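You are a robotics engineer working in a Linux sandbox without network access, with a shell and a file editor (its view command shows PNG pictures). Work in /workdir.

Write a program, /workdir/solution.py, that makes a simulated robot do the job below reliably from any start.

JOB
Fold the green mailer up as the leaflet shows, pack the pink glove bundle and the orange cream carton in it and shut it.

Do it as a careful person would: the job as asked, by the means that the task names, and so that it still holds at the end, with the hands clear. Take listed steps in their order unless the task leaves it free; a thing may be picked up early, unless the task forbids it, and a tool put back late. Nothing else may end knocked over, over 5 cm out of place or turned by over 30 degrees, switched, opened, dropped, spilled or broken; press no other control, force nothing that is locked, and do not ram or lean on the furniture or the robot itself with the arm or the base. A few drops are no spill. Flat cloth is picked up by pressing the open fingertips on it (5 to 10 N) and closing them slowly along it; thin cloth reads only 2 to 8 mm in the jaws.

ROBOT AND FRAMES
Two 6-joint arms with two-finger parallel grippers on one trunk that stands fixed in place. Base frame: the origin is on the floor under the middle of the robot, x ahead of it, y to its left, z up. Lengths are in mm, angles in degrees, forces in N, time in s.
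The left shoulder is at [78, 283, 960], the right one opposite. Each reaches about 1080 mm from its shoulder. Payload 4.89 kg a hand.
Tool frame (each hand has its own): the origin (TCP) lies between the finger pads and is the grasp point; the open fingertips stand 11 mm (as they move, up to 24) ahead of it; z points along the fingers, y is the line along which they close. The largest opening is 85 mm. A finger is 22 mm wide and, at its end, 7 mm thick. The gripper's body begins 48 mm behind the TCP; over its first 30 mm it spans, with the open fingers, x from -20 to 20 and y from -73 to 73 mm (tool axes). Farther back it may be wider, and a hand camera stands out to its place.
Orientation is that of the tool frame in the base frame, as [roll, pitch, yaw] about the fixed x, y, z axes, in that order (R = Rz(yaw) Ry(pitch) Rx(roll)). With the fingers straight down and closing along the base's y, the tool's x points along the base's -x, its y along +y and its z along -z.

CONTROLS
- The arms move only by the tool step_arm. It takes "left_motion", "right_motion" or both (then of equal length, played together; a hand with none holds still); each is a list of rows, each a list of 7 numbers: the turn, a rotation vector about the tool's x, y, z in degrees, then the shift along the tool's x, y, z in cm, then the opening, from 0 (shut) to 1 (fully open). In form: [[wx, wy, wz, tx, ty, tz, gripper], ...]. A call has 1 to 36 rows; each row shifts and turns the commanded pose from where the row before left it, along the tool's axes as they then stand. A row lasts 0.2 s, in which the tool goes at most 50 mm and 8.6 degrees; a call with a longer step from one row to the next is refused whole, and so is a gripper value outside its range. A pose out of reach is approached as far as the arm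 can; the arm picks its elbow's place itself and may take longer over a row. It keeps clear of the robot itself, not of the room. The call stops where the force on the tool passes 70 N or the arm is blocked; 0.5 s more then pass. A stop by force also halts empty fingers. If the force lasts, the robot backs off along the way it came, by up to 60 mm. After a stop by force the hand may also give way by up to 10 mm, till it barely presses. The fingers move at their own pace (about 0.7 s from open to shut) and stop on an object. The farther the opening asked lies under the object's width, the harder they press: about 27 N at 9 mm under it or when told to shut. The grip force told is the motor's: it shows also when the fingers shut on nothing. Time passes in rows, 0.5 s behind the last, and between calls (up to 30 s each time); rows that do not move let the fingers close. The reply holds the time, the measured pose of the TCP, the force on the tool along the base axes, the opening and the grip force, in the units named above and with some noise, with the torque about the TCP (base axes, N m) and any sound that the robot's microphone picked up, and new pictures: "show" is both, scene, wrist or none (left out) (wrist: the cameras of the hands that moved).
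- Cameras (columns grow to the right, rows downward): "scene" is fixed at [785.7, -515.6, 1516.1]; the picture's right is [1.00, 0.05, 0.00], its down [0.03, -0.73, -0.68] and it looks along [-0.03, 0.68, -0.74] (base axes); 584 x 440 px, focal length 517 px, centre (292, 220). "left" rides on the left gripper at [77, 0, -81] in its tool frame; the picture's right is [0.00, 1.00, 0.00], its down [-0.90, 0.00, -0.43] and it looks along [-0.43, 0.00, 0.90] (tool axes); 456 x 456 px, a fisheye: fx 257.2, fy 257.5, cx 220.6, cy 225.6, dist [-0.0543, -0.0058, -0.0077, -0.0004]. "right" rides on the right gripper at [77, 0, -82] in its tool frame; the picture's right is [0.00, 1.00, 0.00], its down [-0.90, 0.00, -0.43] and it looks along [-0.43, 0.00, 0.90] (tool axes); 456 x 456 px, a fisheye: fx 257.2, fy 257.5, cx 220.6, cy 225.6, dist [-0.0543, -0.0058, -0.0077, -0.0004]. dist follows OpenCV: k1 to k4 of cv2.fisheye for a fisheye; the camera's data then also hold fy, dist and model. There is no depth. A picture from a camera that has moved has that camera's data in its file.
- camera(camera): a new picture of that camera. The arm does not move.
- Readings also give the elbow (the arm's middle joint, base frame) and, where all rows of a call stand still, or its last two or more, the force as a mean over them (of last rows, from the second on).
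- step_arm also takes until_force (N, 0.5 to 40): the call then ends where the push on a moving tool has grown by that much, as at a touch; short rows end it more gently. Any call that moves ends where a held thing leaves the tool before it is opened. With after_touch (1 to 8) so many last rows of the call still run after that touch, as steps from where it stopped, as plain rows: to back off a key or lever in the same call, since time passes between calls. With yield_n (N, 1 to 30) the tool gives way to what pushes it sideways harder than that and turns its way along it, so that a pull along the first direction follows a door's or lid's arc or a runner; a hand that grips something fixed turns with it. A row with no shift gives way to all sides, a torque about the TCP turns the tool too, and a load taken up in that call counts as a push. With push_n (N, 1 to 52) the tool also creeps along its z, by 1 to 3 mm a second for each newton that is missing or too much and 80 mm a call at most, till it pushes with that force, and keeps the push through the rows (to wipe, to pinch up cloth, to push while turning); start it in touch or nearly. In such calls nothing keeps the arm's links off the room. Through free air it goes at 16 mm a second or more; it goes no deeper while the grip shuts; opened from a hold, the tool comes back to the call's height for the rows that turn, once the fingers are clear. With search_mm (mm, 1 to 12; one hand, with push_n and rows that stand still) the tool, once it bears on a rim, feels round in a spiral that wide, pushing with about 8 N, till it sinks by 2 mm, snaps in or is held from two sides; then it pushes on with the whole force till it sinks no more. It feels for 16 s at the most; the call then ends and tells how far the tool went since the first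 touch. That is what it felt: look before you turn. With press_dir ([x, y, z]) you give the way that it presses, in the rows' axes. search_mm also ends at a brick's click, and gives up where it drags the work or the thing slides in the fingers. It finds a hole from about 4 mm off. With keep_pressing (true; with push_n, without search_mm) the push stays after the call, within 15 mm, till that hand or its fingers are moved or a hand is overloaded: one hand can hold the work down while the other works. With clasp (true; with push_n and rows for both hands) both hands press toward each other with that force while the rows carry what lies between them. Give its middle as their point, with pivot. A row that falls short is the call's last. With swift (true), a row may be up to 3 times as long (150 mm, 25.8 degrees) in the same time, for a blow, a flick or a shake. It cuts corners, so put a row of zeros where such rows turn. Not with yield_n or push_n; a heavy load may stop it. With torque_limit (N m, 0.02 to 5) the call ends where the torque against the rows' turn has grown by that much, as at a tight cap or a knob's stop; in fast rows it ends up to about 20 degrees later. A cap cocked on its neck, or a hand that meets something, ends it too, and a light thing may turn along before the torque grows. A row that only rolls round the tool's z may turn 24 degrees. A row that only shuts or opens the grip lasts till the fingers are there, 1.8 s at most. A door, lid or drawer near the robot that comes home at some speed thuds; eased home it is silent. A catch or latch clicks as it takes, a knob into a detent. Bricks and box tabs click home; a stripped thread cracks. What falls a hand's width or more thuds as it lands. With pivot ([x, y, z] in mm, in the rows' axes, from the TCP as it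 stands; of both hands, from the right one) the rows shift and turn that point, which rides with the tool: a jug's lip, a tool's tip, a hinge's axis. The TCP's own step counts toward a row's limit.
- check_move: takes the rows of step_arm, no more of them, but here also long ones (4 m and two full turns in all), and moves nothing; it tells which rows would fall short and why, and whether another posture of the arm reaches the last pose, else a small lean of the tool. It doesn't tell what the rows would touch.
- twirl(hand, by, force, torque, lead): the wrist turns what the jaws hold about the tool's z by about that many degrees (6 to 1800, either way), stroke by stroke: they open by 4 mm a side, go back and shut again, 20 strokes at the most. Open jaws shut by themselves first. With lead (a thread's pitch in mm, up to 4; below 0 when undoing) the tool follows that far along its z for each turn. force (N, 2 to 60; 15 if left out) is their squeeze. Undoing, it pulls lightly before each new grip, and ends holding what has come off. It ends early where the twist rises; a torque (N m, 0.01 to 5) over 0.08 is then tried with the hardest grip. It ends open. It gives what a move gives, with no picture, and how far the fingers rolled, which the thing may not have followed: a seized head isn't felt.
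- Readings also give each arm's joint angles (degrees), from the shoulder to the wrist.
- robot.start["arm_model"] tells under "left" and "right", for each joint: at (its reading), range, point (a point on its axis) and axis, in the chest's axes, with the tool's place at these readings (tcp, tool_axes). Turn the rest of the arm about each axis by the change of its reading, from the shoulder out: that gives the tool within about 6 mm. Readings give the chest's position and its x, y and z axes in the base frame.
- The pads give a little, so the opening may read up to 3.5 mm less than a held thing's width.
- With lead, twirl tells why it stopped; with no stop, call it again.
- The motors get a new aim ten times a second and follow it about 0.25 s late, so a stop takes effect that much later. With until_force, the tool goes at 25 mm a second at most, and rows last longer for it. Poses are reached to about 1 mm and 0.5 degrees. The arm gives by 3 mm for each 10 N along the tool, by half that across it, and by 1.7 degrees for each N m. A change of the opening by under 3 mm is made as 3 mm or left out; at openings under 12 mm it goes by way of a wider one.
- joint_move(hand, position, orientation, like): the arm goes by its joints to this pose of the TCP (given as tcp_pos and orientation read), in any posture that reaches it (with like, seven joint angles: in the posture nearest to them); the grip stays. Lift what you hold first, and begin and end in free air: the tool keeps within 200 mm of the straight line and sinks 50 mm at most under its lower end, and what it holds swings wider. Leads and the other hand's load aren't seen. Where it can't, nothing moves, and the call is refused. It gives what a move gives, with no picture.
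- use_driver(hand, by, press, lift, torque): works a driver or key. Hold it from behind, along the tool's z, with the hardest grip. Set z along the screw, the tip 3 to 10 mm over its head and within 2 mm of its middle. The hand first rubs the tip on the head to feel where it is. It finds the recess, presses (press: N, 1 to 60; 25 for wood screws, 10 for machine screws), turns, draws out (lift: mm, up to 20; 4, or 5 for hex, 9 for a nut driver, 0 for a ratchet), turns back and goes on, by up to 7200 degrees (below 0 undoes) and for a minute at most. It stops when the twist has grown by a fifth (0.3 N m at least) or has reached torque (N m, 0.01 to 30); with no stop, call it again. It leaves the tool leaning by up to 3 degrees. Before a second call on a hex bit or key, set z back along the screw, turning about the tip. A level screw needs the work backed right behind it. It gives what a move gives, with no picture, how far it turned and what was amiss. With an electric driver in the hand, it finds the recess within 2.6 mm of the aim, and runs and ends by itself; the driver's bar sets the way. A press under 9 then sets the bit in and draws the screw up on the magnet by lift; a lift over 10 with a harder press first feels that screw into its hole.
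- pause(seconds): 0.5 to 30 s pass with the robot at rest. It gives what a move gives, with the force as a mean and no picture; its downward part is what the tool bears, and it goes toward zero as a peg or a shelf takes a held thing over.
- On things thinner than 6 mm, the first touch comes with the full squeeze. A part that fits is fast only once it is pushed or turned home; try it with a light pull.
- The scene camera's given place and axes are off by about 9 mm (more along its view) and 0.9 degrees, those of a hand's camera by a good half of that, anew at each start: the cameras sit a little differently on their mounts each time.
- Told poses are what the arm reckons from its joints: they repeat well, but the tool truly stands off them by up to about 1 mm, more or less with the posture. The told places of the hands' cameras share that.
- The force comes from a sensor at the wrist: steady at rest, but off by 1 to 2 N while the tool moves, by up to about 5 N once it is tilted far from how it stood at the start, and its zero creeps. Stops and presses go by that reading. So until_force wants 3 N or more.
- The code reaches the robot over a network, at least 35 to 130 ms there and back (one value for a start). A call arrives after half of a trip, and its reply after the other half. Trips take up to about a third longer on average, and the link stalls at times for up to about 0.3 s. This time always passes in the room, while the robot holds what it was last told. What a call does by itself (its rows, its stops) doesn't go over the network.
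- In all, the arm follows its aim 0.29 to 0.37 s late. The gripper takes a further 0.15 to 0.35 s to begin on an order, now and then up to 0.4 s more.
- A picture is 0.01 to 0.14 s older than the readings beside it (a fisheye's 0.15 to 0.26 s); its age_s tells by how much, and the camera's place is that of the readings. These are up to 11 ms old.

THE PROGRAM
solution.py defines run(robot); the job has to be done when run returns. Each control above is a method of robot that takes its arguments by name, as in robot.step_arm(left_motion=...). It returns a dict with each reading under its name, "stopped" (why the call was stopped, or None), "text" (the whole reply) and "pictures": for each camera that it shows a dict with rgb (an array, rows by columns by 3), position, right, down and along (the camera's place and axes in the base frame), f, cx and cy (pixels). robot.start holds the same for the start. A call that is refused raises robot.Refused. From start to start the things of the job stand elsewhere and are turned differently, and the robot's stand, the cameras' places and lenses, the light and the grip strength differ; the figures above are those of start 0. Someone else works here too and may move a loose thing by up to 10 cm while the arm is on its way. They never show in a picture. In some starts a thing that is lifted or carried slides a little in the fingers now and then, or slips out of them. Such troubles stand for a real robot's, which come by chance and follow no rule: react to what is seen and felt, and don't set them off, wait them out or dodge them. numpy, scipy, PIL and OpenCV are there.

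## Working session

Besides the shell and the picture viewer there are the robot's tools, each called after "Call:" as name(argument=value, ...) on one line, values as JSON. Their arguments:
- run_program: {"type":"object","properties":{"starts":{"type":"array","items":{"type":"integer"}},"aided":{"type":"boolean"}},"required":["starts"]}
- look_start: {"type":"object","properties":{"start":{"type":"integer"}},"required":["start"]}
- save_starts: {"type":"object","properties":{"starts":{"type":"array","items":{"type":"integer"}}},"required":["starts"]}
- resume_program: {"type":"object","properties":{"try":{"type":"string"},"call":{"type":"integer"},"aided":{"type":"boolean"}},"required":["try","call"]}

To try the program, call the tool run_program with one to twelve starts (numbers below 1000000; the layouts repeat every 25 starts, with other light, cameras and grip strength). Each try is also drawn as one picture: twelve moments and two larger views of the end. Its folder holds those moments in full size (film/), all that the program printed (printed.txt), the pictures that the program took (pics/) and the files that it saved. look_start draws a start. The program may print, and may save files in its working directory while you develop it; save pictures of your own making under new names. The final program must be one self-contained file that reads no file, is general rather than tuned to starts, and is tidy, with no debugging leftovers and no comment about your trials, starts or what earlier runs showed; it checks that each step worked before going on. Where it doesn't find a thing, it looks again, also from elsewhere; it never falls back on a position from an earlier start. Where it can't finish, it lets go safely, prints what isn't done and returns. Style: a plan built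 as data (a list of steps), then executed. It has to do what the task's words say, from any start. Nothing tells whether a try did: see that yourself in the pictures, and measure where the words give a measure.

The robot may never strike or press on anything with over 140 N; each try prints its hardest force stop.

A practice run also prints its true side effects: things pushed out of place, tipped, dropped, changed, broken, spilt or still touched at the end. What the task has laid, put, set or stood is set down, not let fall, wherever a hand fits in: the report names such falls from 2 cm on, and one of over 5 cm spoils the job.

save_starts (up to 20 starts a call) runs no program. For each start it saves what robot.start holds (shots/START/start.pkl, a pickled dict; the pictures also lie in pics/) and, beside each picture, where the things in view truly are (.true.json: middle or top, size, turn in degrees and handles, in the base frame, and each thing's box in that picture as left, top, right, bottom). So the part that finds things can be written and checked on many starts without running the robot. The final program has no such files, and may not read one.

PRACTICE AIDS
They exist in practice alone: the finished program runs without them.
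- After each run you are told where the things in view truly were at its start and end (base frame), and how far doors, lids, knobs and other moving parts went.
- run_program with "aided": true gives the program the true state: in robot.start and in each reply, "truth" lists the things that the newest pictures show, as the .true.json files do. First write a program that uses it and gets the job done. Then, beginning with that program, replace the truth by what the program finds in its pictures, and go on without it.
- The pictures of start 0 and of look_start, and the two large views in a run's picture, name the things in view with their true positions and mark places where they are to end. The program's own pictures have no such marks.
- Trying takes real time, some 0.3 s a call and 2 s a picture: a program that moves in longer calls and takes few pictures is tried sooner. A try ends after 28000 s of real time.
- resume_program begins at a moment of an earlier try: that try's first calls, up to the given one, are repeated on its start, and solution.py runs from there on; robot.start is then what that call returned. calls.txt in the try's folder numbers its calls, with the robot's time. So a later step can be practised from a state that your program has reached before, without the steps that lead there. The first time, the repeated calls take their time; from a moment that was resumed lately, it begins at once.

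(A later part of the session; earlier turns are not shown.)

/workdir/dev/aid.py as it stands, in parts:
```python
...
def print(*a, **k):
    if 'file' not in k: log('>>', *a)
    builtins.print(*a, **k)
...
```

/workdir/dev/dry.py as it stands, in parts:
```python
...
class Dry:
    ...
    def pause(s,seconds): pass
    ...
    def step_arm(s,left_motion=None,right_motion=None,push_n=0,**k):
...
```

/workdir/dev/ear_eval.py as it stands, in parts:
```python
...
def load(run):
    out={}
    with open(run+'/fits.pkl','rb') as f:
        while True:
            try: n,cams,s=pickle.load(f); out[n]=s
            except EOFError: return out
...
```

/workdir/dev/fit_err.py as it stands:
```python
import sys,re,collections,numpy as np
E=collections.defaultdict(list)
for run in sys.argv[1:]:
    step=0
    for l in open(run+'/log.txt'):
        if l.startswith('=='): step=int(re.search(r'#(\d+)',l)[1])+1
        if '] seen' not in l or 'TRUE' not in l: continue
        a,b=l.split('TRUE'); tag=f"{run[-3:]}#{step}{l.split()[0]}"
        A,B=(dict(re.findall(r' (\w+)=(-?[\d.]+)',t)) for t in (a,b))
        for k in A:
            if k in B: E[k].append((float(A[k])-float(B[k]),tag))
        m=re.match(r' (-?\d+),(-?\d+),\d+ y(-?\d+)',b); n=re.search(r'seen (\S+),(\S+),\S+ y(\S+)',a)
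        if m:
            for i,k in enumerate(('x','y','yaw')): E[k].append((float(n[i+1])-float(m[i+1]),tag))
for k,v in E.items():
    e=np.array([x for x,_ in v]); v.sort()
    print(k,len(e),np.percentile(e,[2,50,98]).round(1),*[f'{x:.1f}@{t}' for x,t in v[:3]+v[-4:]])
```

```bash
cd /workdir; dev/key.sh runs/038* | cut -c1-700; python3 dev/fit_err.py runs/038* | tail -30
```

```text
038_start126 [446] t=834 #15 shut  | [25]left | front 143,-17 | rest 86,-9 (saw 85.9) | sq9.2:86,86,71 | c, c | sq9.2:88,90,72 | c, c | gripr52.2 | down 1 | gripl52.2 | down 10 | nudge | gripr41.4 | down 1 | gripl38.9 | down 0
  last 
038_start129 [458] t=856 #15 shut  | [25]left | front 142,-15 | rest 85,-6 (saw 84.5) | sq9.2:86,86,71 | c, c | sq9.6:87,89,72 | c, c | nudge | gripr52.0 | down 1 | gripr52.0 | down 12 | gripr40.0 | down 1 | gripr38.7 | down 0 | [443]left
  last rwt=95
038_start135 [445] t=854 #15 shut  | front 145,-21 | rest 87,-12 (saw 85.2) | sq9.2:86,86,70 | c, c | sq9.2:87,89,71 | c, c | gripr52.0 | down 13 | gripr38.8 | [373]left | 
  XX [373] go:599<travel:636<put_in:1384<fetch:1407<pack:1420 [-20.7 169. 170.5] [ 18.4 -441.9 110.7] | 
  >> Could not pack the orange cream carton: what the hand held has slipped out
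   | gripr39.2 | down 1
  last 
038_start137 [431] t=813 #15 shut  | front 144,-19 | rest 86,-10 (saw 85.1) | sq17.6:86,86,79 | sq9.2:86,86,70 | c, c | sq20.4:88,88,87 | sq9.2:88,89,72 | c, c | gripr52.4 | down 12 | gripr39.2 | down 0
  last 
038_start138 [460] t=864 #15 shut  | front 144,-19 | rest 86,-10 (saw 86.7) | sq9.2:86,86,71 | c, c | sq9.2:88,89,70 | c, c | gripr51.9 | down 11 | gripr14.3 | 
  XX [387] pick:1329<fetch:1406<pack:1420 [-14.8 170.2 169.9] [ 368.9 -226. 72.7] | 
  >> Could not pack the orange cream carton: the orange cream carton is not in the hand
   | gripr39.2 | down 2
  last 
038_start141 [442] t=832 #15 shut  | [25]left | front 144,-19 | rest 86,-10 (saw 86.4) | sq19.0:87,86,85 | sq9.5:86,86,78 | c, c | sq9.2:88,89,72 | c, c | gripr52.0 | down 1 | gripr52.0 | down 12 | gripr40.8 | down 1 | [391]left | gripr36.0 | down 1
  last 
038_start142 [448] t=832 #15 shut  | [25]left | front 143,-17 | rest 86,-8 (saw 85.4) | sq9.2:86,86,71 | c, c | sq20.8:88,88,88 | sq9.6:88,89,73 | c, c | gripr52.1 | down 1 | gripr52.5 | down 12 | nudge | gripr39.3 | down -0 | gripr38.9 | down 5
  last 
038_start147 [426] t=811 #15 shut  | [26]left | [39]left | front 143,-18 | rest 86,-9 (saw 84.4) | sq9.3:86,86,70 | c, c | sq9.3:87,89,72 | c, c | gripr51.8 | down 12 | [377]left | gripr36.5 | down 2
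  last 
x 369 [-1.4  0.5  2. ] -2.5@137#12[318] -2.4@147#12[314] -1.8@142#9[236] 2.2@129#14[397] 2.4@135#13[344] 4.3@135#12[307] 6.8@138#11[299]
y 369 [-0.5  1.   3.1] -1.4@137#14[391] -1.3@147#14[387] -0.8@141#14[403] 4.4@141#11[272] 4.7@141#11[263] 5.4@138#3[99] 5.8@126#8[192]
yaw 369 [-0.8 -0.1  0.7] -0.9@135#6[161] -0.9@135#6[170] -0.9@135#7[177] 0.9@126#14[386] 0.9@137#11[286] 0.9@137#12[318] 1.0@126#8[192]
fw 207 [-6.4  0.2  1.7] -9.1@135#3[99] -7.0@138#3[99] -7.0@141#3[76] 1.7@137#9[270] 1.8@126#15[422] 2.0@137#12[318] 2.0@147#12[314]
bw 224 [-4.  -1.1  2.1] -4.8@126#13[340] -4.4@126#13[336] -4.0@126#13[350] 2.2@135#14[402] 2.2@138#7[193] 2.3@138#7[184] 2.5@137#7[187]
l 86 [-8.1  3.   7. ] -8.4@126#15[440] -8.2@126#15[446] -8.0@135#15[445] 6.8@126#14[402] 6.9@126#13[350] 7.2@126#13[336] 7.3@126#14[386]
tf 16 [-1.1  0.3  2.4] -1.1@126#12[295] -1.1@141#12[303] -1.1@141#15[419] 1.3@137#15[407] 2.1@138#15[436] 2.2@135#15[422] 2.5@135#12[322]
```

View /workdir/runs/038_start138/film.png

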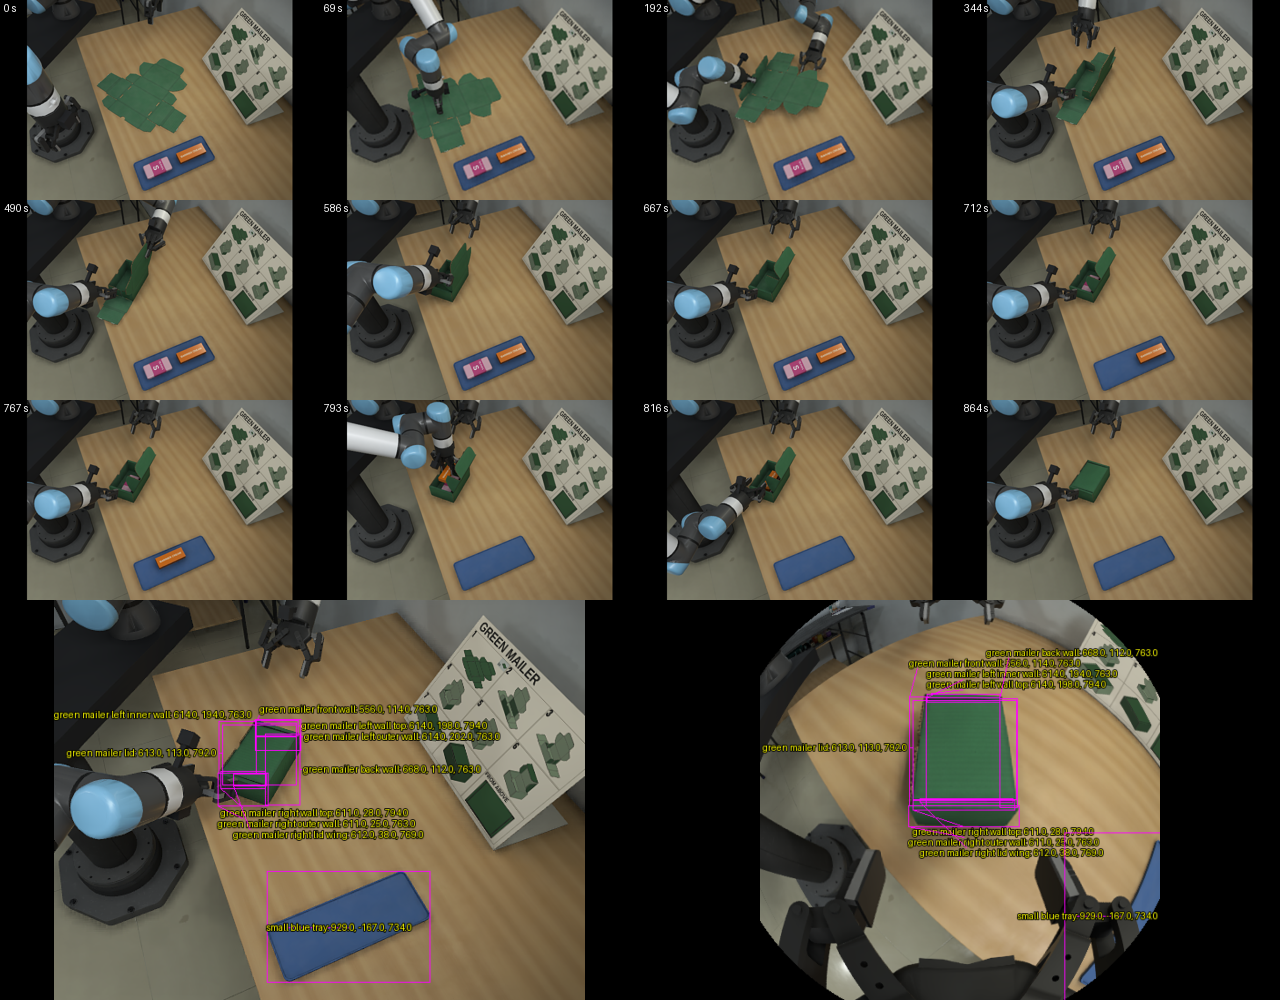

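```bash
cd /workdir; for s in 141 147; do grep -n -B4 -A3 'gripped r.*w36' runs/038_start$s/log.txt | cut -c1-260; echo; done; grep -n -B8 -A8 'XX' runs/038_start135/log.txt | cut -c1-260; echo;  grep -n -B6 -A8 'XX' runs/038_start138/log.txt | cut -c1-260
```

```text
102-[381] seen 666.7,194.9,728.4 y0.5 l=-17.0 fw=89.5 bw=87.1 misfit 0.000 0.004 0.000  p(664,192,742 y-89 t0) o(774,11,739 y45 t0) TRUE 666,194,731 y0 t0 llw=89 l=-21 rlw=94 tf=52
103-[384] found r p[  84.3 -204.4  110.6] e[0.3 0.3 0.3] F[ 0.8 -0.4 -1. ] w60.5 oF[ 0.8 -1.1 -0.8] [ 106.6 -183.4    0. ] 45 
104-[388] close look 0.97 r p[ 107.1 -183.6   73. ] e[ 0.6 -0.2 -0.3] F[ 0.8 -0.3 -0.1] w64.3 oF[ 0.9 -1.3 -0.7] [773.9  11.2 728.4] [   0.    0. -100.]  p(664,192,742 y-89 t0) o(774,11,739 y45 t0) TRUE 666,194,731 y0 t0 llw=89 l=-21 rlw=94
105-   [391] stopped stopped in row 3 (right hand): the held thing left the tool; the commanded pose is now the measured one
106:[394] gripped r p[ 105.1 -184.8   28.5] e[-0.4 -0.2  0.2] F[ 0.7 -1.2 -0.1] w36.0 oF[ 0.6 -1.1 -0.8] 18.1 
107-[399] seen 666.0,193.7,728.4 y0.2 l=-14.6 fw=90.0 bw=85.3 misfit 0.012 0.004 0.005  p(664,192,742 y-89 t0) o(703,25,820 y46 t0) TRUE 666,194,731 y0 t0 llw=89 l=-21 rlw=94
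108-[403] seen 666.7,193.2,728.4 y0.4 fw=89.5 bw=85.3 misfit 0.011 0.021 0.055  p(664,192,742 y-89 t0) o(658,194,820 y-90 t0) TRUE 666,194,731 y0 t0 bw=89 fw=89 llw=89 l=-21 rlw=94 tf=52
109-   [405] stopped stopped in row 10 (right hand): the force on the tool changed by as much as was asked; the commanded pose now 

95-[367] seen 514.1,-16.1,728.6 y-1.7 l=-18.7 fw=89.7 bw=87.7 misfit 0.001 0.000 0.000  p(512,-21,742 y-90 t0) o(609,-625,743 y0 t0) TRUE 513,-16,731 y-1 t0 bw=89 fw=89 llw=92 l=-20 rlw=94 tf=51
96-[370] found r p[  -8.7 -172.4  170.1] e[-0.4 -0.5  0.1] F[ 3.8  0.2 -1.8] w85.1 oF[1.3 1.8 2.1] [ 114.1 -603.2    4. ] 2 
97-[374] close look 0.97 r p[ 115.5 -603.7   77.7] e[ 1.4 -0.4  0.4] F[1.2 0.1 0.6] w64.3 oF[1.5 1.5 1.5] [ 610.2 -626.   732.6] [   0.    0. -100.]  p(512,-21,742 y-90 t0) o(609,-625,743 y0 t0) TRUE 513,-16,731 y-1 t0 bw=89 fw=89 llw=92 l=-20 rlw=94 tf=51
98-   [377] stopped stopped in row 3 (right hand): the held thing left the tool; the commanded pose is now the measured one
99:[378] gripped r p[ 115.4 -606.3   33.6] e[0.7 0.4 1.3] F[0.7 0.2 5. ] w36.5 oF[1.5 1.5 1.7] 25.7 
100-[383] seen 514.7,-16.5,728.6 y-1.5 l=-18.4 fw=89.6 bw=87.8 misfit 0.011 0.000 0.000  p(512,-21,742 y-90 t0) o(541,-189,819 y43 t0) TRUE 513,-16,731 y-1 t0 bw=89 llw=92 l=-20 rlw=94
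101-[387] seen 514.7,-17.3,728.6 y-1.3 fw=89.2 bw=87.5 misfit 0.004 0.047 0.043  p(512,-21,742 y-90 t0) o(506,-19,819 y88 t0) TRUE 513,-16,731 y-1 t0 bw=89 fw=89 llw=92 l=-20 rlw=94 tf=51
102-   [389] stopped stopped in row 10 (right hand): the force on the tool changed by as much as was asked; the commanded pose now 

89-[354] seen 514.4,-2.7,728.1 y-4.1 l=-18.6 fw=90.0 bw=86.7 misfit 0.001 0.001 0.000  p(513,-4,742 y86 t0) o(460,-784,743 y78 t0) TRUE 514,-3,731 y-4 t0 bw=89 fw=89 llw=93 l=-22 rlw=93 tf=52
90-[357] found r p[   0.1 -170.4  170.8] e[-1.   1.1  0.8] F[0.7 1.8 0. ] w85.2 oF[0.9 2.1 1.3] [-1.   4.7  2.7] 91 
91-== [357] t=712 #13 pack the pink glove bundle
92-[360] seen 514.4,-2.8,728.1 y-4.1 l=-18.5 fw=90.1 bw=86.5 misfit 0.001 0.000 0.000  p(513,-4,742 y86 t0) o(460,-784,743 y78 t0) TRUE 514,-3,731 y-4 t0 bw=89 fw=89 llw=93 l=-22 rlw=93 tf=52
93-[363] found r p[   0.1 -170.3  170.8] e[-1.   1.1  0.8] F[0.7 1.8 0. ] w85.2 oF[0.9 2.1 1.3] [   0.1 -781.5    4. ] 82 
94-[367] close look 0.96 r p[  -1.3 -781.6   80.7] e[-1.3 -0.1  3.4] F[0.1 0.3 0.1] w64.3 oF[0.4 2.  1.5] [ 459.8 -785.6  732.1] [   0.    0. -100.]  p(513,-4,742 y86 t0) o(460,-784,743 y78 t0) TRUE 514,-3,731 y-4 t0 bw=89 fw=89 llw=93 l=-22 rlw=93 tf=52
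95-[371] gripped r p[   0.7 -785.    36.6] e[-0.5 -0.2  4.3] F[-0.8  0.9  0. ] w38.8 oF[0.2 2.  1.3] 10.9 
96-   [373] stopped stopped in row 20 (right hand): the held thing left the tool; the commanded pose is now the measured one
97:XX [373] go:599<travel:636<put_in:1384<fetch:1407<pack:1420 [-20.7 169.  170.5] [  18.4 -441.9  110.7]
98->> Could not pack the orange cream carton: what the hand held has slipped out
99-[383] seen 514.3,-2.9,728.1 y-4.1 fw=90.1 bw=86.5 misfit 0.001 0.001 0.000  p(513,-4,742 y86 t0) o(496,-485,739 y-33 t0) TRUE 514,-3,731 y-4 t0 fw=89 llw=93 l=-22 rlw=93 tf=52
100-[386] seen 514.4,-2.8,728.1 y-4.1 l=-19.0 fw=90.0 bw=86.9 misfit 0.001 0.001 0.000  p(513,-4,742 y86 t0) o(496,-485,739 y-33 t0) TRUE 514,-3,731 y-4 t0 fw=89 llw=93 l=-22 rlw=93 tf=52
101-[389] found r p[   1.3 -169.9  170.1] e[-0.8  0.3  0.1] F[ 1.   2.2 -0.7] w85.2 oF[0.3 2.3 1.1] [  17.5 -479.9    0. ] 148 
102-[393] close look 0.96 r p[  17.2 -479.6   73.4] e[-0.3  0.3  0.1] F[-0.5  0.5  0.5] w64.3 oF[0.4 2.6 1.3] [ 497.2 -486.2  728.1] [   0.    0. -100.]  p(513,-4,742 y86 t0) o(496,-485,739 y-33 t0) TRUE 514,-3,731 y-4 t0 bw=89 fw=89 llw=93 l=-22 rlw=93 tf=52
103-[397] gripped r p[  16.8 -482.8   28.4] e[-0.4  0.6  0.1] F[-0.8  0.2 -0.1] w39.2 oF[0.3 2.7 1.5] 10.1 
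104-[402] seen 515.3,-2.7,728.1 y-3.5 l=-24.7 fw=88.2 bw=91.2 misfit 0.005 0.000 0.000  p(513,-4,742 y86 t0) o(535,-174,821 y42 t0) TRUE 514,-3,731 y-4 t0 bw=89 llw=93 l=-22 rlw=93 tf=52
105-[406] seen 515.1,-3.8,728.1 y-3.5 fw=88.8 bw=90.8 misfit 0.018 0.044 0.037  p(513,-4,742 y86 t0) o(506,-2,821 y87 t0) TRUE 514,-3,731 y-4 t0 bw=89 fw=89 llw=93 l=-22 rlw=93

96-[365] found r p[ -11.  -172.2  170.7] e[-1.5 -0.3  0.7] F[-1.  -0.8  0.1] w85.1 oF[-0.1  0.1  0.8] [-1.1  0.   2.7] 91 
97-== [365] t=711 #13 pack the pink glove bundle
98-[368] seen 613.1,115.5,730.1 y-1.6 l=-17.7 fw=89.7 bw=87.2 misfit 0.000 0.008 0.002  p(611,110,742 y-90 t0) o(979,-118,743 y45 t0) TRUE 613,113,731 y-1 t0 bw=89 fw=89 llw=88 l=-20 rlw=94 tf=51
99-[371] found r p[ -11.1 -172.   170.7] e[-1.5 -0.3  0.7] F[-1.  -0.8  0.1] w85.1 oF[-0.1  0.1  0.8] [ 370.1 -219.1    4. ] 46 
100-[375] close look 0.91 r p[ 364.9 -225.    77.3] e[-1.4 -2.   2.4] F[ 0.1 -0.7 -0.4] w64.5 oF[-0.5 -0.   0.8] [ 984.7 -111.3  734.1] [ 25.9   0.  -96.6]  p(611,110,742 y-90 t0) o(979,-118,743 y45 t0) TRUE 613,113,731 y-1 t0 bw=89 fw=89 llw=88 l=-20 rlw=94 t
101-[386] gripped r p[ 369.3 -226.9   33.1] e[-1.1 -2.8  2.6] F[ 1.  -0.8 -0.1] w14.3 oF[-0.3 -0.   0.7] 0.0 
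102:XX [387] pick:1329<fetch:1406<pack:1420 [-14.8 170.2 169.9] [ 368.9 -226.    72.7]
103->> Could not pack the orange cream carton: the orange cream carton is not in the hand
104-[397] seen 613.3,115.4,730.1 y-1.5 fw=89.5 bw=87.3 misfit 0.000 0.008 0.003  p(611,110,742 y-90 t0) o(911,-164,743 y46 t0) TRUE 613,113,731 y-1 t0 llw=88 l=-20 rlw=94 tf=51
105-[400] seen 613.2,115.5,730.1 y-1.5 l=-17.5 fw=89.6 bw=87.2 misfit 0.000 0.008 0.003  p(611,110,742 y-90 t0) o(911,-164,743 y46 t0) TRUE 613,113,731 y-1 t0 llw=88 l=-20 rlw=94 tf=51
106-[403] found r p[  -7.4 -170.   170.3] e[-1.7  0.3  0.3] F[-0.3 -2.2  0.7] w85.1 oF[-0.1  0.4  1.1] [ 303.5 -268.2    4. ] 47 
107-[407] close look 0.97 r p[ 302.2 -270.1   79. ] e[-1.3 -1.9  1.7] F[ 0.4 -0.3  0.2] w64.5 oF[0.  0.  1.2] [ 913.6 -161.7  734.1] [   0.    0. -100.]  p(611,110,742 y-90 t0) o(911,-164,743 y46 t0) TRUE 613,113,731 y-1 t0 bw=89 fw=89 llw=88 l=-20 rlw=94 tf=5
108-[411] gripped r p[ 305.9 -270.9   33.8] e[-1.5 -1.5  1.5] F[ 0.5 -0.2  0.9] w39.2 oF[-0.   0.1  1.1] 14.2 
109-[416] seen 613.7,115.6,730.1 y-1.5 l=-18.6 fw=89.7 bw=88.2 misfit 0.006 0.006 0.023  p(611,110,742 y-90 t0) o(642,-57,819 y44 t0) TRUE 613,113,731 y-1 t0 bw=89 llw=88 l=-20 rlw=94
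110-[420] seen 613.3,114.6,730.1 y-1.6 fw=89.5 bw=88.1 misfit 0.028 0.036 0.043  p(611,110,742 y-90 t0) o(605,114,818 y89 t0) TRUE 613,113,731 y-1 t0 bw=89 fw=89 llw=88 l=-20 rlw=94 tf=51
```

```bash
cd /workdir; grep -h 'gripped' runs/0{29,30,35,36,37,38}*/log.txt | sed -E 's/.* w([0-9.]+) oF\[[^]]*\] ([0-9.-]+).*/\1 \2/' | sort -n | awk '{printf "%s:%s  ", $1,$2}'; echo; grep -h 'thud' runs/0{29,30,35,36,37,38}*/log.txt | head
```

```text
14.3:0.0  36.0:18.1  36.5:25.7  36.9:8.9  37.1:10.6  37.1:9.6  37.2:12.1  37.2:12.6  38.0:12.2  38.0:12.7  38.0:14.8  38.0:15.7  38.1:10.8  38.7:11.0  38.7:14.3  38.7:14.7  38.7:15.4  38.7:15.4  38.8:10.6  38.8:10.7  38.8:10.9  38.8:11.9  38.8:14.1  38.8:14.4  38.9:10.8  38.9:13.6  38.9:14.1  38.9:14.7  38.9:14.7  38.9:15.1  38.9:16.0  38.9:16.7  38.9:17.4  39.0:16.2  39.1:11.1  39.1:11.3  39.1:13.7  39.2:10.1  39.2:10.3  39.2:10.7  39.2:11.2  39.2:11.3  39.2:13.2  39.2:14.2  39.2:9.6  39.3:10.5  39.3:11.0  39.3:12.7  39.3:13.8  39.3:14.0  39.3:14.7  39.3:14.8  39.6:10.6  39.6:13.7  39.6:6.4  39.6:6.5  39.7:6.8  40.0:13.5  40.5:9.6  40.8:6.3  41.2:11.9  41.4:12.3  41.5:11.8  51.8:17.1  51.8:17.3  51.8:17.5  51.9:15.6  51.9:15.9  51.9:17.0  51.9:18.5  51.9:20.9  52.0:15.9  52.0:16.6  52.0:16.9  52.0:17.0  52.0:17.1  52.0:17.1  52.0:17.2  52.0:17.4  52.0:17.6  52.0:17.6  52.0:17.7  52.0:18.0  52.0:18.0  52.0:18.0  52.0:18.1  52.0:18.2  52.0:18.2  52.0:18.4  52.0:20.2  52.1:15.5  52.1:16.8  52.1:17.0  52.1:17.1  52.1:17.1  52.1:17.1  52.1:17.9  52.1:18.2  52.1:19.9  52.1:7.9  52.2:16.3  52.2:16.4  52.2:16.9  52.2:17.1  52.2:17.3  52.4:18.0  52.4:18.2  52.4:20.0  52.5:16.0  53.2:19.8  53.6:18.3  
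```

```bash
cd /workdir; grep -nE '^ *(38[89]|39[0-5])\b' runs/038_start141/calls.txt | cut -c1-330; echo; grep -nE '^ *(37[4-9])\b' runs/038_start147/calls.txt | cut -c1-330; echo; grep -nE '^ *(37[0-4])\b' runs/038_start135/calls.txt | cut -c1-330; ls runs/038_start135; grep -h -B1 'slipped out\|is not in the hand' runs/0{29,30,35,36,37,38}*/log.txt | cut -c1-200
```

```text
388:388 743.5 s camera
389:389 744.9 s step_arm
390:390 746.8 s step_arm
391:391 749.6 s step_arm
392:392 750.5 s step_arm
393:393 751.8 s step_arm
394:394 753.6 s step_arm
395:395 754.9 s step_arm

374:374 722.8 s camera
375:375 724.2 s step_arm
376:376 726.1 s step_arm
377:377 728.5 s step_arm
378:378 729.5 s step_arm
379:379 730.8 s step_arm

370:370 729.5 s step_arm
371:371 731.0 s step_arm
372:372 732.4 s step_arm
373:373 736.9 s step_arm
374:374 738.6 s step_arm
calls.txt
film
film.png
fits.pkl
log.txt
pics
printed.txt
snaps.pkl
solution.py
XX [415] pick:1310<fetch:1387<pack:1401 [-14.7 167.7 170.3] [  97.3 -179.7   67.9]
>> Could not pack the orange cream carton: the orange cream carton is not in the hand
--
XX [309] move:592<go:604<pick:1313<fetch:1392<pack:1406 [-19.7 167.9 169.3] [ 286.3 -254.2   69.9]
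>> Could not pack the pink glove bundle: what the hand held has slipped out
--
XX [307] move:592<go:604<pick:1313<fetch:1392<pack:1406 [-11.7 169.6 170.4] [ 248.3 -287.    70.2]
>> Could not pack the pink glove bundle: what the hand held has slipped out
--
XX [306] move:592<go:604<pick:1320<fetch:1399<pack:1413 [-19.7 168.  169. ] [ 285.3 -254.7   70. ]
>> Could not pack the pink glove bundle: what the hand held has slipped out
--
XX [373] go:599<travel:636<put_in:1384<fetch:1407<pack:1420 [-20.7 169.  170.5] [  18.4 -441.9  110.7]
>> Could not pack the orange cream carton: what the hand held has slipped out
--
XX [387] pick:1329<fetch:1406<pack:1420 [-14.8 170.2 169.9] [ 368.9 -226.    72.7]
>> Could not pack the orange cream carton: the orange cream carton is not in the hand
```

```bash
cd /workdir; python3 - <<'E'
import glob,json,re
out={}
for f in sorted(glob.glob('shots/*/pics/*.true.json')):
    s=int(f.split('/')[1]); d=json.load(open(f))
    L=d if isinstance(d,list) else d.get('things') or d.get('truth') or list(d.values())[0]
    for t in L:
        if isinstance(t,dict) and t.get('name','')[:4] in('oran','pink'): out.setdefault((t['name'][:4],tuple(t.get('size',()))),set()).add(s)
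for k,v in out.items(): print(k,sorted(v))
E
grep -H 'gripped.* w3[67]\.' runs/0{29,30,35,36,37,38}*/log.txt | sed -E 's/runs.//; s/.log.txt//; s/ e\[.*\] w/ w/' | cut -c1-150; grep -H -B1 'gripped' runs/0{29,30,35,36,37,38}*/log.txt | grep 'left the tool' | cut -c1-120
```

```text
('pink', (52.0, 100.0, 18.0)) [0, 1, 2, 3, 4, 5, 6, 7, 8, 9, 10, 11, 12, 13, 14, 15, 16, 17, 18, 19, 20, 21, 22, 23, 24]
('oran', (40.0, 110.0, 19.0)) [0, 1, 2, 3, 4, 5, 6, 7, 8, 9, 10, 11, 12, 13, 14, 15, 16, 17, 18, 19, 20, 21, 22, 23, 24]
035_start111:[342] gripped r p[ 346.7 -176.5   30.4] w37.2 oF[-0.4  0.3  1.1] 12.6 
035_start111:[363] gripped r p[ 121.9 -215.9   28.2] w37.2 oF[-0.2  0.4  1.1] 12.1 
035_start66:[382] gripped r p[  99.  -178.    28.7] w36.9 oF[ 0.8  1.  -1.1] 8.9 
037_start120:[356] gripped r p[ 328.1 -169.    30.5] w37.1 oF[ 1.1 -0.5 -2.4] 9.6 
037_start120:[377] gripped r p[  76.4 -195.3   28.4] w37.1 oF[ 1.1 -0.7 -2.4] 10.6 
038_start141:[394] gripped r p[ 105.1 -184.8   28.5] w36.0 oF[ 0.6 -1.1 -0.8] 18.1 
038_start147:[378] gripped r p[ 115.4 -606.3   33.6] w36.5 oF[1.5 1.5 1.7] 25.7 
runs/029_start22/log.txt-   [371] stopped stopped in row 3 (right hand): the held thing left the tool; the commanded pos
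runs/030_start30/log.txt-   [424] stopped stopped in row 3 (right hand): the held thing left the tool; the commanded pos
runs/035_start111/log.txt-   [340] stopped stopped in row 3 (right hand): the held thing left the tool; the commanded po
runs/035_start66/log.txt-   [380] stopped stopped in row 3 (right hand): the held thing left the tool; the commanded pos
runs/037_start120/log.txt-   [354] stopped stopped in row 3 (right hand): the held thing left the tool; the commanded po
runs/038_start141/log.txt-   [391] stopped stopped in row 3 (right hand): the held thing left the tool; the commanded po
runs/038_start147/log.txt-   [377] stopped stopped in row 3 (right hand): the held thing left the tool; the commanded po
```

```bash
cd /workdir; cat > solution.py <<'E'
def run(robot):
    def grip(w, n=3):
        r = robot.step_arm(right_motion=[[0,0,0,0,0,0,w/85]]*n)
        print(w, n, r['right_grip_width'], r['right_grasp_force'], (r['stopped'] or '')[:60])
    for n in (3, 1, 3, 1, 6):
        grip(38, n); 
        r = robot.pause(seconds=1); print('  paused', r['right_grip_width'], r['right_grasp_force'])
        grip(64)
    for n in (3, 3, 3):
        grip(44); grip(38, n); grip(64)
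    grip(38); grip(35); grip(32); grip(0); grip(0, 10); grip(64)
    robot.step_arm(right_motion=[[0,0,0,0,0,-2,64/85]]*4)
E
```

```text
(no output)
```

Call:
resume_program(try="038_start147", call=376, aided=true)

```text
start 147: the program ran to its end; ended at 781 s after 31 calls; force stops 0; side effects: post cream broken; picture: runs/039_start147/film.png
truly, at the start (base frame, mm): green mailer middle [484.0, -318.0, 731.0], turned -84.0 degrees; pink glove bundle middle [469.0, -625.0, 743.0], turned -90.0 degrees; green mailer inside top [488.0, -317.0, 733.0], turned -84.0 degrees; orange cream carton middle [609.0, -625.0, 743.0], turned -90.0 degrees; stock card middle [240.0, -917.0, 851.0], turned -176.0 degrees; rubber stamp middle [280.0, -1117.0, 889.0], turned 180.0 degrees; green mailer left inner wall middle [463.0, -130.0, 731.0], turned to 0.0 degrees (shut 90.0, open 0.0); small blue tray middle [539.0, -625.0, 734.0], turned -90.0 degrees; green mailer left wall top middle [467.0, -164.0, 731.0], turned to 0.0 degrees (shut 90.0, open 0.0); green mailer left back ear middle [558.0, -199.0, 731.0], turned to 0.0 degrees (shut 90.0, open 0.0); green mailer left lid wing middle [646.0, -199.0, 731.0], turned to 0.0 degrees (shut 90.0, open 0.0); green mailer left outer wall middle [470.0, -198.0, 731.0], turned to -0.0 degrees (shut 90.0, open 0.0); green mailer right inner wall middle [505.0, -506.0, 731.0], turned to 0.0 degrees (shut 90.0, open 0.0); green mailer left front ear middle [385.0, -218.0, 731.0], turned to -0.0 degrees (shut 90.0, open 0.0); green mailer right front ear middle [410.0, -437.0, 731.0], turned to -0.0 degrees (shut 90.0, open 0.0); green mailer right wall top middle [501.0, -472.0, 731.0], turned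 to 0.0 degrees (shut 90.0, open 0.0)
truly, at the end (base frame, mm): green mailer middle [513.0, -16.0, 731.0], turned -91.0 degrees; pink glove bundle middle [512.0, -21.0, 742.0], turned 0.0 degrees; green mailer inside top [517.0, -16.0, 733.0], turned -91.0 degrees; orange cream carton middle [609.0, -626.0, 743.0], turned -90.0 degrees; green mailer left lid wing middle [572.0, 58.0, 854.0], turned to 92.3 degrees (shut 90.0, open 0.0); small blue tray middle [539.0, -625.0, 734.0], turned -90.0 degrees; green mailer left wall top middle [515.0, 69.0, 794.0], turned to 93.1 degrees (shut 90.0, open 0.0); green mailer left outer wall middle [516.0, 72.0, 763.0], turned to 89.6 degrees (shut 90.0, open 0.0); green mailer left front ear middle [484.0, 70.0, 762.0], turned to 89.5 degrees (shut 90.0, open 0.0); green mailer left inner wall middle [515.0, 65.0, 763.0], turned to 86.2 degrees (shut 90.0, open 0.0); green mailer left back ear middle [548.0, 68.0, 762.0], turned to 89.5 degrees (shut 90.0, open 0.0); green mailer tuck flap middle [598.0, -19.0, 921.0], turned to 51.3 degrees (shut 90.0, open 0.0); green mailer lid middle [591.0, -18.0, 846.0], turned to -20.5 degrees (shut 90.0, open 0.0); green mailer front wall middle [456.0, -15.0, 763.0], turned to 89.2 degrees (shut 90.0, open 0.0); green mailer back wall middle [570.0, -18.0, 763.0], turned to 88.8 degrees (shut 90.0, open 0.0); green mailer right lid wing middle [568.0, -93.0, 854.0], turned to 94.3 degrees (shut 90.0, open 0.0)
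truly, parts that move: green mailer left inner wall turns from 90 (shut) to 0 (open) degrees: 0 at the start, 0 to 110.2 on the way, 86.2 at the end; green mailer left wall top turns from 90 (shut) to 0 (open) degrees: 0 at the start, 0 to 97.7 on the way, 93.1 at the end; green mailer left back ear turns from 90 (shut) to 0 (open) degrees: 0 at the start, -2.3 to 155.8 on the way, 89.5 at the end; green mailer left lid wing turns from 90 (shut) to 0 (open) degrees: 0 at the start, 0 to 154.7 on the way, 92.3 at the end; green mailer left outer wall turns from 90 (shut) to 0 (open) degrees: -0 at the start, -0 to 90.5 on the way, 89.6 at the end; green mailer right inner wall turns from 90 (shut) to 0 (open) degrees: 0 at the start, 0 to 108.8 on the way, 87.5 at the end; green mailer left front ear turns from 90 (shut) to 0 (open) degrees: -0 at the start, -20.7 to 157.1 on the way, 89.5 at the end; green mailer right front ear turns from 90 (shut) to 0 (open) degrees: -0 at the start, -20.7 to 158.7 on the way, 89.5 at the end
38 3 36.8 29.3 stopped in row 3 (right hand): the held thing left the tool;
  paused 36.5 26.7
64 3 64.3 0.1 
38 1 38.4 0.2 
  paused 38.4 0.1
64 3 64.3 0.0 
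38 3 38.4 0.0 
  paused 38.4 0.1
64 3 64.3 0.0 
38 1 38.4 0.1 
  paused 38.4 0.0
64 3 64.3 0.0 
38 6 38.4 0.1 
  paused 38.4 0.0
64 3 64.3 0.1 
44 3 44.5 0.1 
38 3 38.4 0.0 
64 3 64.3 0.0 
44 3 44.5 0.0 
38 3 38.4 0.0 
64 3 64.3 0.1 
44 3 44.5 0.1 
38 3 38.4 0.1 
64 3 64.3 0.2 
38 3 38.4 0.1 
35 3 37.1 10.3 
32 3 36.8 19.0 
0 3 35.2 29.6 
0 10 35.2 29.4 
64 3 64.0 0.0
```

```bash
cd /workdir; cat > solution.py <<'E'
def run(robot):
    def grip(w, n=3):
        r = robot.step_arm(right_motion=[[0,0,0,0,0,0,w/85]]*n)
        print(w, n, r['right_grip_width'], r['right_grasp_force'], (r['stopped'] or '')[:60]); return r
    r = grip(38); print(r['text'][-600:])
    grip(64)
    r = robot.step_arm(right_motion=[[0,0,0,0,0,-2,64/85]]*3, show='wrist')
    print([t for t in r['truth'] if 'orange' in t['name']])
E
```

```text
(no output)
```

Call:
resume_program(try="038_start147", call=376, aided=true)

```text
start 147: the program ran to its end; ended at 732 s after 3 calls; force stops 0; side effects: none; picture: runs/040_start147/film.png
truly, at the start (base frame, mm): green mailer middle [484.0, -318.0, 731.0], turned -84.0 degrees; pink glove bundle middle [469.0, -625.0, 743.0], turned -90.0 degrees; green mailer inside top [488.0, -317.0, 733.0], turned -84.0 degrees; orange cream carton middle [609.0, -625.0, 743.0], turned -90.0 degrees; stock card middle [240.0, -917.0, 851.0], turned -176.0 degrees; rubber stamp middle [280.0, -1117.0, 889.0], turned 180.0 degrees; green mailer left inner wall middle [463.0, -130.0, 731.0], turned to 0.0 degrees (shut 90.0, open 0.0); small blue tray middle [539.0, -625.0, 734.0], turned -90.0 degrees; green mailer left wall top middle [467.0, -164.0, 731.0], turned to 0.0 degrees (shut 90.0, open 0.0); green mailer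 left back ear middle [558.0, -199.0, 731.0], turned to 0.0 degrees (shut 90.0, open 0.0); green mailer left lid wing middle [646.0, -199.0, 731.0], turned to 0.0 degrees (shut 90.0, open 0.0); green mailer left outer wall middle [470.0, -198.0, 731.0], turned to -0.0 degrees (shut 90.0, open 0.0); green mailer right inner wall middle [505.0, -506.0, 731.0], turned to 0.0 degrees (shut 90.0, open 0.0); green mailer left front ear middle [385.0, -218.0, 731.0], turned to -0.0 degrees (shut 90.0, open 0.0); green mailer right front ear middle [410.0, -437.0, 731.0], turned to -0.0 degrees (shut 90.0, open 0.0); green mailer right wall top middle [501.0, -472.0, 731.0], turned to 0.0 degrees (shut 90.0, open 0.0)
truly, at the end (base frame, mm): green mailer middle [513.0, -16.0, 731.0], turned -91.0 degrees; pink glove bundle middle [512.0, -21.0, 742.0], turned 0.0 degrees; green mailer inside top [517.0, -16.0, 733.0], turned -91.0 degrees; orange cream carton middle [609.0, -626.0, 743.0], turned -90.0 degrees; small blue tray middle [539.0, -625.0, 734.0], turned -90.0 degrees; green mailer left lid wing middle [572.0, 58.0, 854.0], turned to 92.3 degrees (shut 90.0, open 0.0); green mailer left wall top middle [515.0, 69.0, 794.0], turned to 93.1 degrees (shut 90.0, open 0.0); green mailer left outer wall middle [516.0, 72.0, 763.0], turned to 89.6 degrees (shut 90.0, open 0.0); green mailer left inner wall middle [515.0, 65.0, 763.0], turned to 86.2 degrees (shut 90.0, open 0.0); green mailer tuck flap middle [598.0, -19.0, 921.0], turned to 51.3 degrees (shut 90.0, open 0.0); green mailer lid middle [591.0, -18.0, 846.0], turned to -20.5 degrees (shut 90.0, open 0.0); green mailer front wall middle [456.0, -15.0, 763.0], turned to 89.2 degrees (shut 90.0, open 0.0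); green mailer back wall middle [570.0, -18.0, 763.0], turned to 88.8 degrees (shut 90.0, open 0.0); green mailer right lid wing middle [568.0, -93.0, 854.0], turned to 94.3 degrees (shut 90.0, open 0.0); green mailer right wall top middle [511.0, -102.0, 794.0], turned to 91.9 degrees (shut 90.0, open 0.0); green mailer right inner wall middle [511.0, -98.0, 763.0], turned to 87.5 degrees (shut 90.0, open 0.0)
truly, parts that move: green mailer left inner wall turns from 90 (shut) to 0 (open) degrees: 0 at the start, 0 to 86.2 on the way, 86.2 at the end; green mailer left wall top turns from 90 (shut) to 0 (open) degrees: 0 at the start, 0 to 93.1 on the way, 93.1 at the end; green mailer left back ear turns from 90 (shut) to 0 (open) degrees: 0 at the start, 0 to 0 on the way, 0 at the end; green mailer left lid wing turns from 90 (shut) to 0 (open) degrees: 0 at the start, 0 to 92.3 on the way, 92.3 at the end; green mailer left outer wall turns from 90 (shut) to 0 (open) degrees: -0 at the start, -0 to 89.6 on the way, 89.6 at the end; green mailer right inner wall turns from 90 (shut) to 0 (open) degrees: 0 at the start, 0 to 87.5 on the way, 87.5 at the end; green mailer left front ear turns from 90 (shut) to 0 (open) degrees: -0 at the start, -0 to -0 on the way, -0 at the end; green mailer right front ear turns from 90 (shut) to 0 (open) degrees: -0 at the start, -0 to -0 on the way, -0 at the end
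38 3 36.8 29.3 stopped in row 3 (right hand): the held thing left the tool;

right_tcp_pos: [611.8, -626.0, 762.3]
right_orientation: [-180.0, 0.2, 179.7]
right_ft_force: [0.9, 0.1, 1.1]
right_mean force: [0.99, 0.22, 0.85]
right_moment: [-0.02, 0.13, -0.01]
right_grip_width: 36.8
right_grasp_force: 29.3
right_joint angles: [-33.7, 33.4, 0.0, 109.1, 142.6, 89.8, -33.4]
right_elbow: [258.0, -544.0, 1315.0]
right joints allow a turn about the tool's z of: [200.0, -140.0]
chest position: [-0.1, 0.2, 960.0]
chest axes: [[1.0, 0.0, 0.0], [0.0, 1.0, 0.0], [0.0, 0.0, 1.0]]
stopped in row 3 (right hand): the held thing left the tool; the commanded pose is now the measured one
64 3 63.7 0.1 
[{'name': 'orange cream carton', 'centre': [609.0, -626.0, 743.0], 'size': [40.0, 110.0, 19.0], 'yaw': -90.0, 'tilt': 0, 'foot_top_z': [734.0, 753.0]}]
```

```bash
cd /workdir; cat > solution.py <<'E'
def run(robot):
    def grip(w, n=3):
        r = robot.step_arm(right_motion=[[0,0,0,0,0,0,w/85]]*n)
        return f"{w}:{r['right_grip_width']}/{r['right_grasp_force']}" + ('!' if r['stopped'] else '')
    for w in (41, 40.5, 40, 39.7, 39.4, 39.1, 38.8, 38.5, 38.2, 38, 37.7, 37.4, 37):
        out = [grip(w + 9), grip(w + 3.2), grip(w), grip(w, 5)]
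        print(*out)
        if '!' in ''.join(out): break
    grip(64)
    robot.step_arm(right_motion=[[0,0,0,0,0,-2,64/85]]*3)
E
```

```text
(no output)
```

Call:
resume_program(try="038_start147", call=376)

```text
start 147: the program ran to its end; ended at 795 s after 42 calls; force stops 0; side effects: none; picture: runs/041_start147/film.png
truly, at the start (base frame, mm): green mailer middle [484.0, -318.0, 731.0], turned -84.0 degrees; pink glove bundle middle [469.0, -625.0, 743.0], turned -90.0 degrees; green mailer inside top [488.0, -317.0, 733.0], turned -84.0 degrees; orange cream carton middle [609.0, -625.0, 743.0], turned -90.0 degrees; stock card middle [240.0, -917.0, 851.0], turned -176.0 degrees; rubber stamp middle [280.0, -1117.0, 889.0], turned 180.0 degrees; green mailer left inner wall middle [463.0, -130.0, 731.0], turned to 0.0 degrees (shut 90.0, open 0.0); small blue tray middle [539.0, -625.0, 734.0], turned -90.0 degrees; green mailer left wall top middle [467.0, -164.0, 731.0], turned to 0.0 degrees (shut 90.0, open 0.0); green mailer left back ear middle [558.0, -199.0, 731.0], turned to 0.0 degrees (shut 90.0, open 0.0); green mailer left lid wing middle [646.0, -199.0, 731.0], turned to 0.0 degrees (shut 90.0, open 0.0); green mailer left outer wall middle [470.0, -198.0, 731.0], turned to -0.0 degrees (shut 90.0, open 0.0); green mailer right inner wall middle [505.0, -506.0, 731.0], turned to 0.0 degrees (shut 90.0, open 0.0); green mailer left front ear middle [385.0, -218.0, 731.0], turned to -0.0 degrees (shut 90.0, open 0.0); green mailer right front ear middle [410.0, -437.0, 731.0], turned to -0.0 degrees (shut 90.0, open 0.0); green mailer right wall top middle [501.0, -472.0, 731.0], turned to 0.0 degrees (shut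 90.0, open 0.0)
truly, at the end (base frame, mm): green mailer middle [513.0, -16.0, 731.0], turned -91.0 degrees; pink glove bundle middle [512.0, -21.0, 742.0], turned 0.0 degrees; green mailer inside top [517.0, -16.0, 733.0], turned -91.0 degrees; orange cream carton middle [609.0, -626.0, 743.0], turned -90.0 degrees; small blue tray middle [539.0, -625.0, 734.0], turned -90.0 degrees; green mailer left lid wing middle [572.0, 58.0, 854.0], turned to 92.3 degrees (shut 90.0, open 0.0); green mailer left wall top middle [515.0, 69.0, 794.0], turned to 93.1 degrees (shut 90.0, open 0.0); green mailer left outer wall middle [516.0, 72.0, 763.0], turned to 89.6 degrees (shut 90.0, open 0.0); green mailer left inner wall middle [515.0, 65.0, 763.0], turned to 86.2 degrees (shut 90.0, open 0.0); green mailer tuck flap middle [598.0, -19.0, 921.0], turned to 51.3 degrees (shut 90.0, open 0.0); green mailer lid middle [591.0, -18.0, 846.0], turned to -20.5 degrees (shut 90.0, open 0.0); green mailer front wall middle [456.0, -15.0, 763.0], turned to 89.2 degrees (shut 90.0, open 0.0); green mailer back wall middle [570.0, -18.0, 763.0], turned to 88.8 degrees (shut 90.0, open 0.0); green mailer right lid wing middle [568.0, -93.0, 854.0], turned to 94.3 degrees (shut 90.0, open 0.0); green mailer right wall top middle [511.0, -102.0, 794.0], turned to 91.9 degrees (shut 90.0, open 0.0); green mailer right inner wall middle [511.0, -98.0, 763.0], turned to 87.5 degrees (shut 90.0, open 0.0)
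truly, parts that move: green mailer left inner wall turns from 90 (shut) to 0 (open) degrees: 0 at the start, 0 to 86.2 on the way, 86.2 at the end; green mailer left wall top turns from 90 (shut) to 0 (open) degrees: 0 at the start, 0 to 93.1 on the way, 93.1 at the end; green mailer left back ear turns from 90 (shut) to 0 (open) degrees: 0 at the start, 0 to 0 on the way, 0 at the end; green mailer left lid wing turns from 90 (shut) to 0 (open) degrees: 0 at the start, 0 to 92.3 on the way, 92.3 at the end; green mailer left outer wall turns from 90 (shut) to 0 (open) degrees: -0 at the start, -0 to 89.6 on the way, 89.6 at the end; green mailer right inner wall turns from 90 (shut) to 0 (open) degrees: 0 at the start, 0 to 87.5 on the way, 87.5 at the end; green mailer left front ear turns from 90 (shut) to 0 (open) degrees: -0 at the start, -0 to -0 on the way, -0 at the end; green mailer right front ear turns from 90 (shut) to 0 (open) degrees: -0 at the start, -0 to -0 on the way, -0 at the end
50:50.6/0.0 44.2:44.5/0.2 41:41.3/0.1 41:41.3/0.1
49.5:49.3/0.0 43.7:43.2/0.1 40.5:40.3/0.2 40.5:40.3/0.1
49:49.3/0.1 43.2:43.2/0.0 40:40.3/0.1 40:40.3/0.1
48.7:48.3/0.0 42.900000000000006:43.2/0.0 39.7:40.0/1.1 39.7:40.0/1.2
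48.4:48.6/0.1 42.6:42.9/0.0 39.4:40.0/0.6 39.4:40.0/0.5
48.1:48.0/0.1 42.300000000000004:42.9/0.0 39.1:39.7/1.8 39.1:39.7/2.4
47.8:47.7/0.0 42.0:42.2/0.1 38.8:39.7/2.7 38.8:39.7/3.5
47.5:47.4/0.0 41.7:41.3/0.0 38.5:39.7/3.1 38.5:39.7/2.9
47.2:47.4/0.0 41.400000000000006:41.3/0.1 38.2:39.7/3.5 38.2:39.7/3.1
47:47.4/0.0 41.2:41.3/0.0 38:38.4/2.5! 38:38.4/1.7
```

```bash
cd /workdir; for d in runs/0{29,30,35,37,38}*; do echo -n "${d#runs/???_start}: "; grep -B1 'gripped' $d/log.txt | grep -E 'gripped|row 3.*left the tool' | sed -E 's/.*left the tool.*/DENT/; s/.*gripped (.).* w([0-9.]+) oF\[[^]]*\] ([0-9.-]+).*/\1\2:\3/' | tr '\n' ' '; echo; done; cat > solution.py <<'E'
def run(robot):
    def grip(w, n=3):
        r = robot.step_arm(right_motion=[[0,0,0,0,0,0,w/85]]*n)
        return f"{w:.1f}:{r['right_grip_width']}/{r['right_grasp_force']}" + ('!' if r['stopped'] else '')
    def up(w, d):
        r = robot.step_arm(right_motion=[[0,0,0,0,0,-d/20,w/85]]*2 + [[0,0,0,0,0,0,w/85]]*8)
        return f"up{d}:{r['right_grip_width']}/{r['right_grasp_force']} F{r['right_mean force']}" + ('!' if r['stopped'] else '')
    print(up(64, 5), up(64, -5))
    print(grip(42), grip(38.8), up(38.8, 10), up(38.8, -10))
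    for w in (39.7, 39.2, 38.8):
        out = [grip(w + 9), grip(w + 3.2), grip(w), grip(w - 3), grip(w - 3, 8)]
        print(*out)
    print(grip(45), grip(38.8), grip(64))
    robot.step_arm(right_motion=[[0,0,0,0,0,-2,64/85]]*3)
E
```

```text
0: r51.8:17.3 r39.2:10.7 r39.6:10.6 
1: r52.0:17.2 r52.0:18.0 r38.9:16.0 l38.9:15.1 
22: r52.2:17.1 DENT r38.1:10.8 
4: r52.0:17.6 r52.0:18.1 r39.6:13.7 r38.8:10.7 r38.8:10.6 
27: r52.0:17.7 r38.0:12.2 r38.0:12.7 
29: r53.6:18.3 r52.4:18.0 r41.2:11.9 r38.7:15.4 
30: r53.2:19.8 r52.0:20.2 DENT r38.0:15.7 r38.0:14.8 
35: r52.1:17.0 r38.9:14.1 
41: r51.9:15.9 r51.9:17.0 r51.9:15.6 r41.5:11.8 r39.7:6.8 r39.1:13.7 
46: r52.0:17.0 r38.8:11.9 
103: r52.0:18.2 r38.8:14.4 r38.8:14.1 
106: r52.1:17.1 
107: r52.0:17.1 r52.0:17.6 r39.1:11.3 r39.1:11.1 
108: r52.0:18.0 r39.2:9.6 r39.2:10.3 
109: r52.0:17.1 r39.3:10.5 r39.3:11.0 
111: r52.1:16.8 DENT r37.2:12.6 r37.2:12.1 
112: r52.2:16.3 r38.9:10.8 
66: r52.1:7.9 r52.4:20.0 r40.5:9.6 DENT r36.9:8.9 
113: r52.1:17.9 r38.9:14.7 r38.9:14.7 
114: r51.8:17.5 r38.7:15.4 r39.0:16.2 
115: r52.2:16.9 r39.6:6.5 r39.6:6.4 
118: r51.9:18.5 r39.3:13.8 r39.3:14.0 
119: r52.1:18.2 r39.2:11.2 r39.2:11.3 
120: r52.0:16.6 DENT r37.1:9.6 r37.1:10.6 
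123: r52.0:17.4 r38.7:14.3 r38.7:14.7 
124: r52.1:19.9 r38.9:16.7 
126: r52.2:17.3 l52.2:16.4 r41.4:12.3 l38.9:17.4 
129: r52.0:15.9 r52.0:18.0 r40.0:13.5 r38.7:11.0 
135: r52.0:18.4 r38.8:10.9 r39.2:10.1 
137: r52.4:18.2 r39.2:13.2 
138: r51.9:20.9 r14.3:0.0 r39.2:14.2 
141: r52.0:18.2 r52.0:16.9 r40.8:6.3 DENT r36.0:18.1 
142: r52.1:15.5 r52.5:16.0 r39.3:12.7 r38.9:13.6 
147: r51.8:17.1 DENT r36.5:25.7 
```

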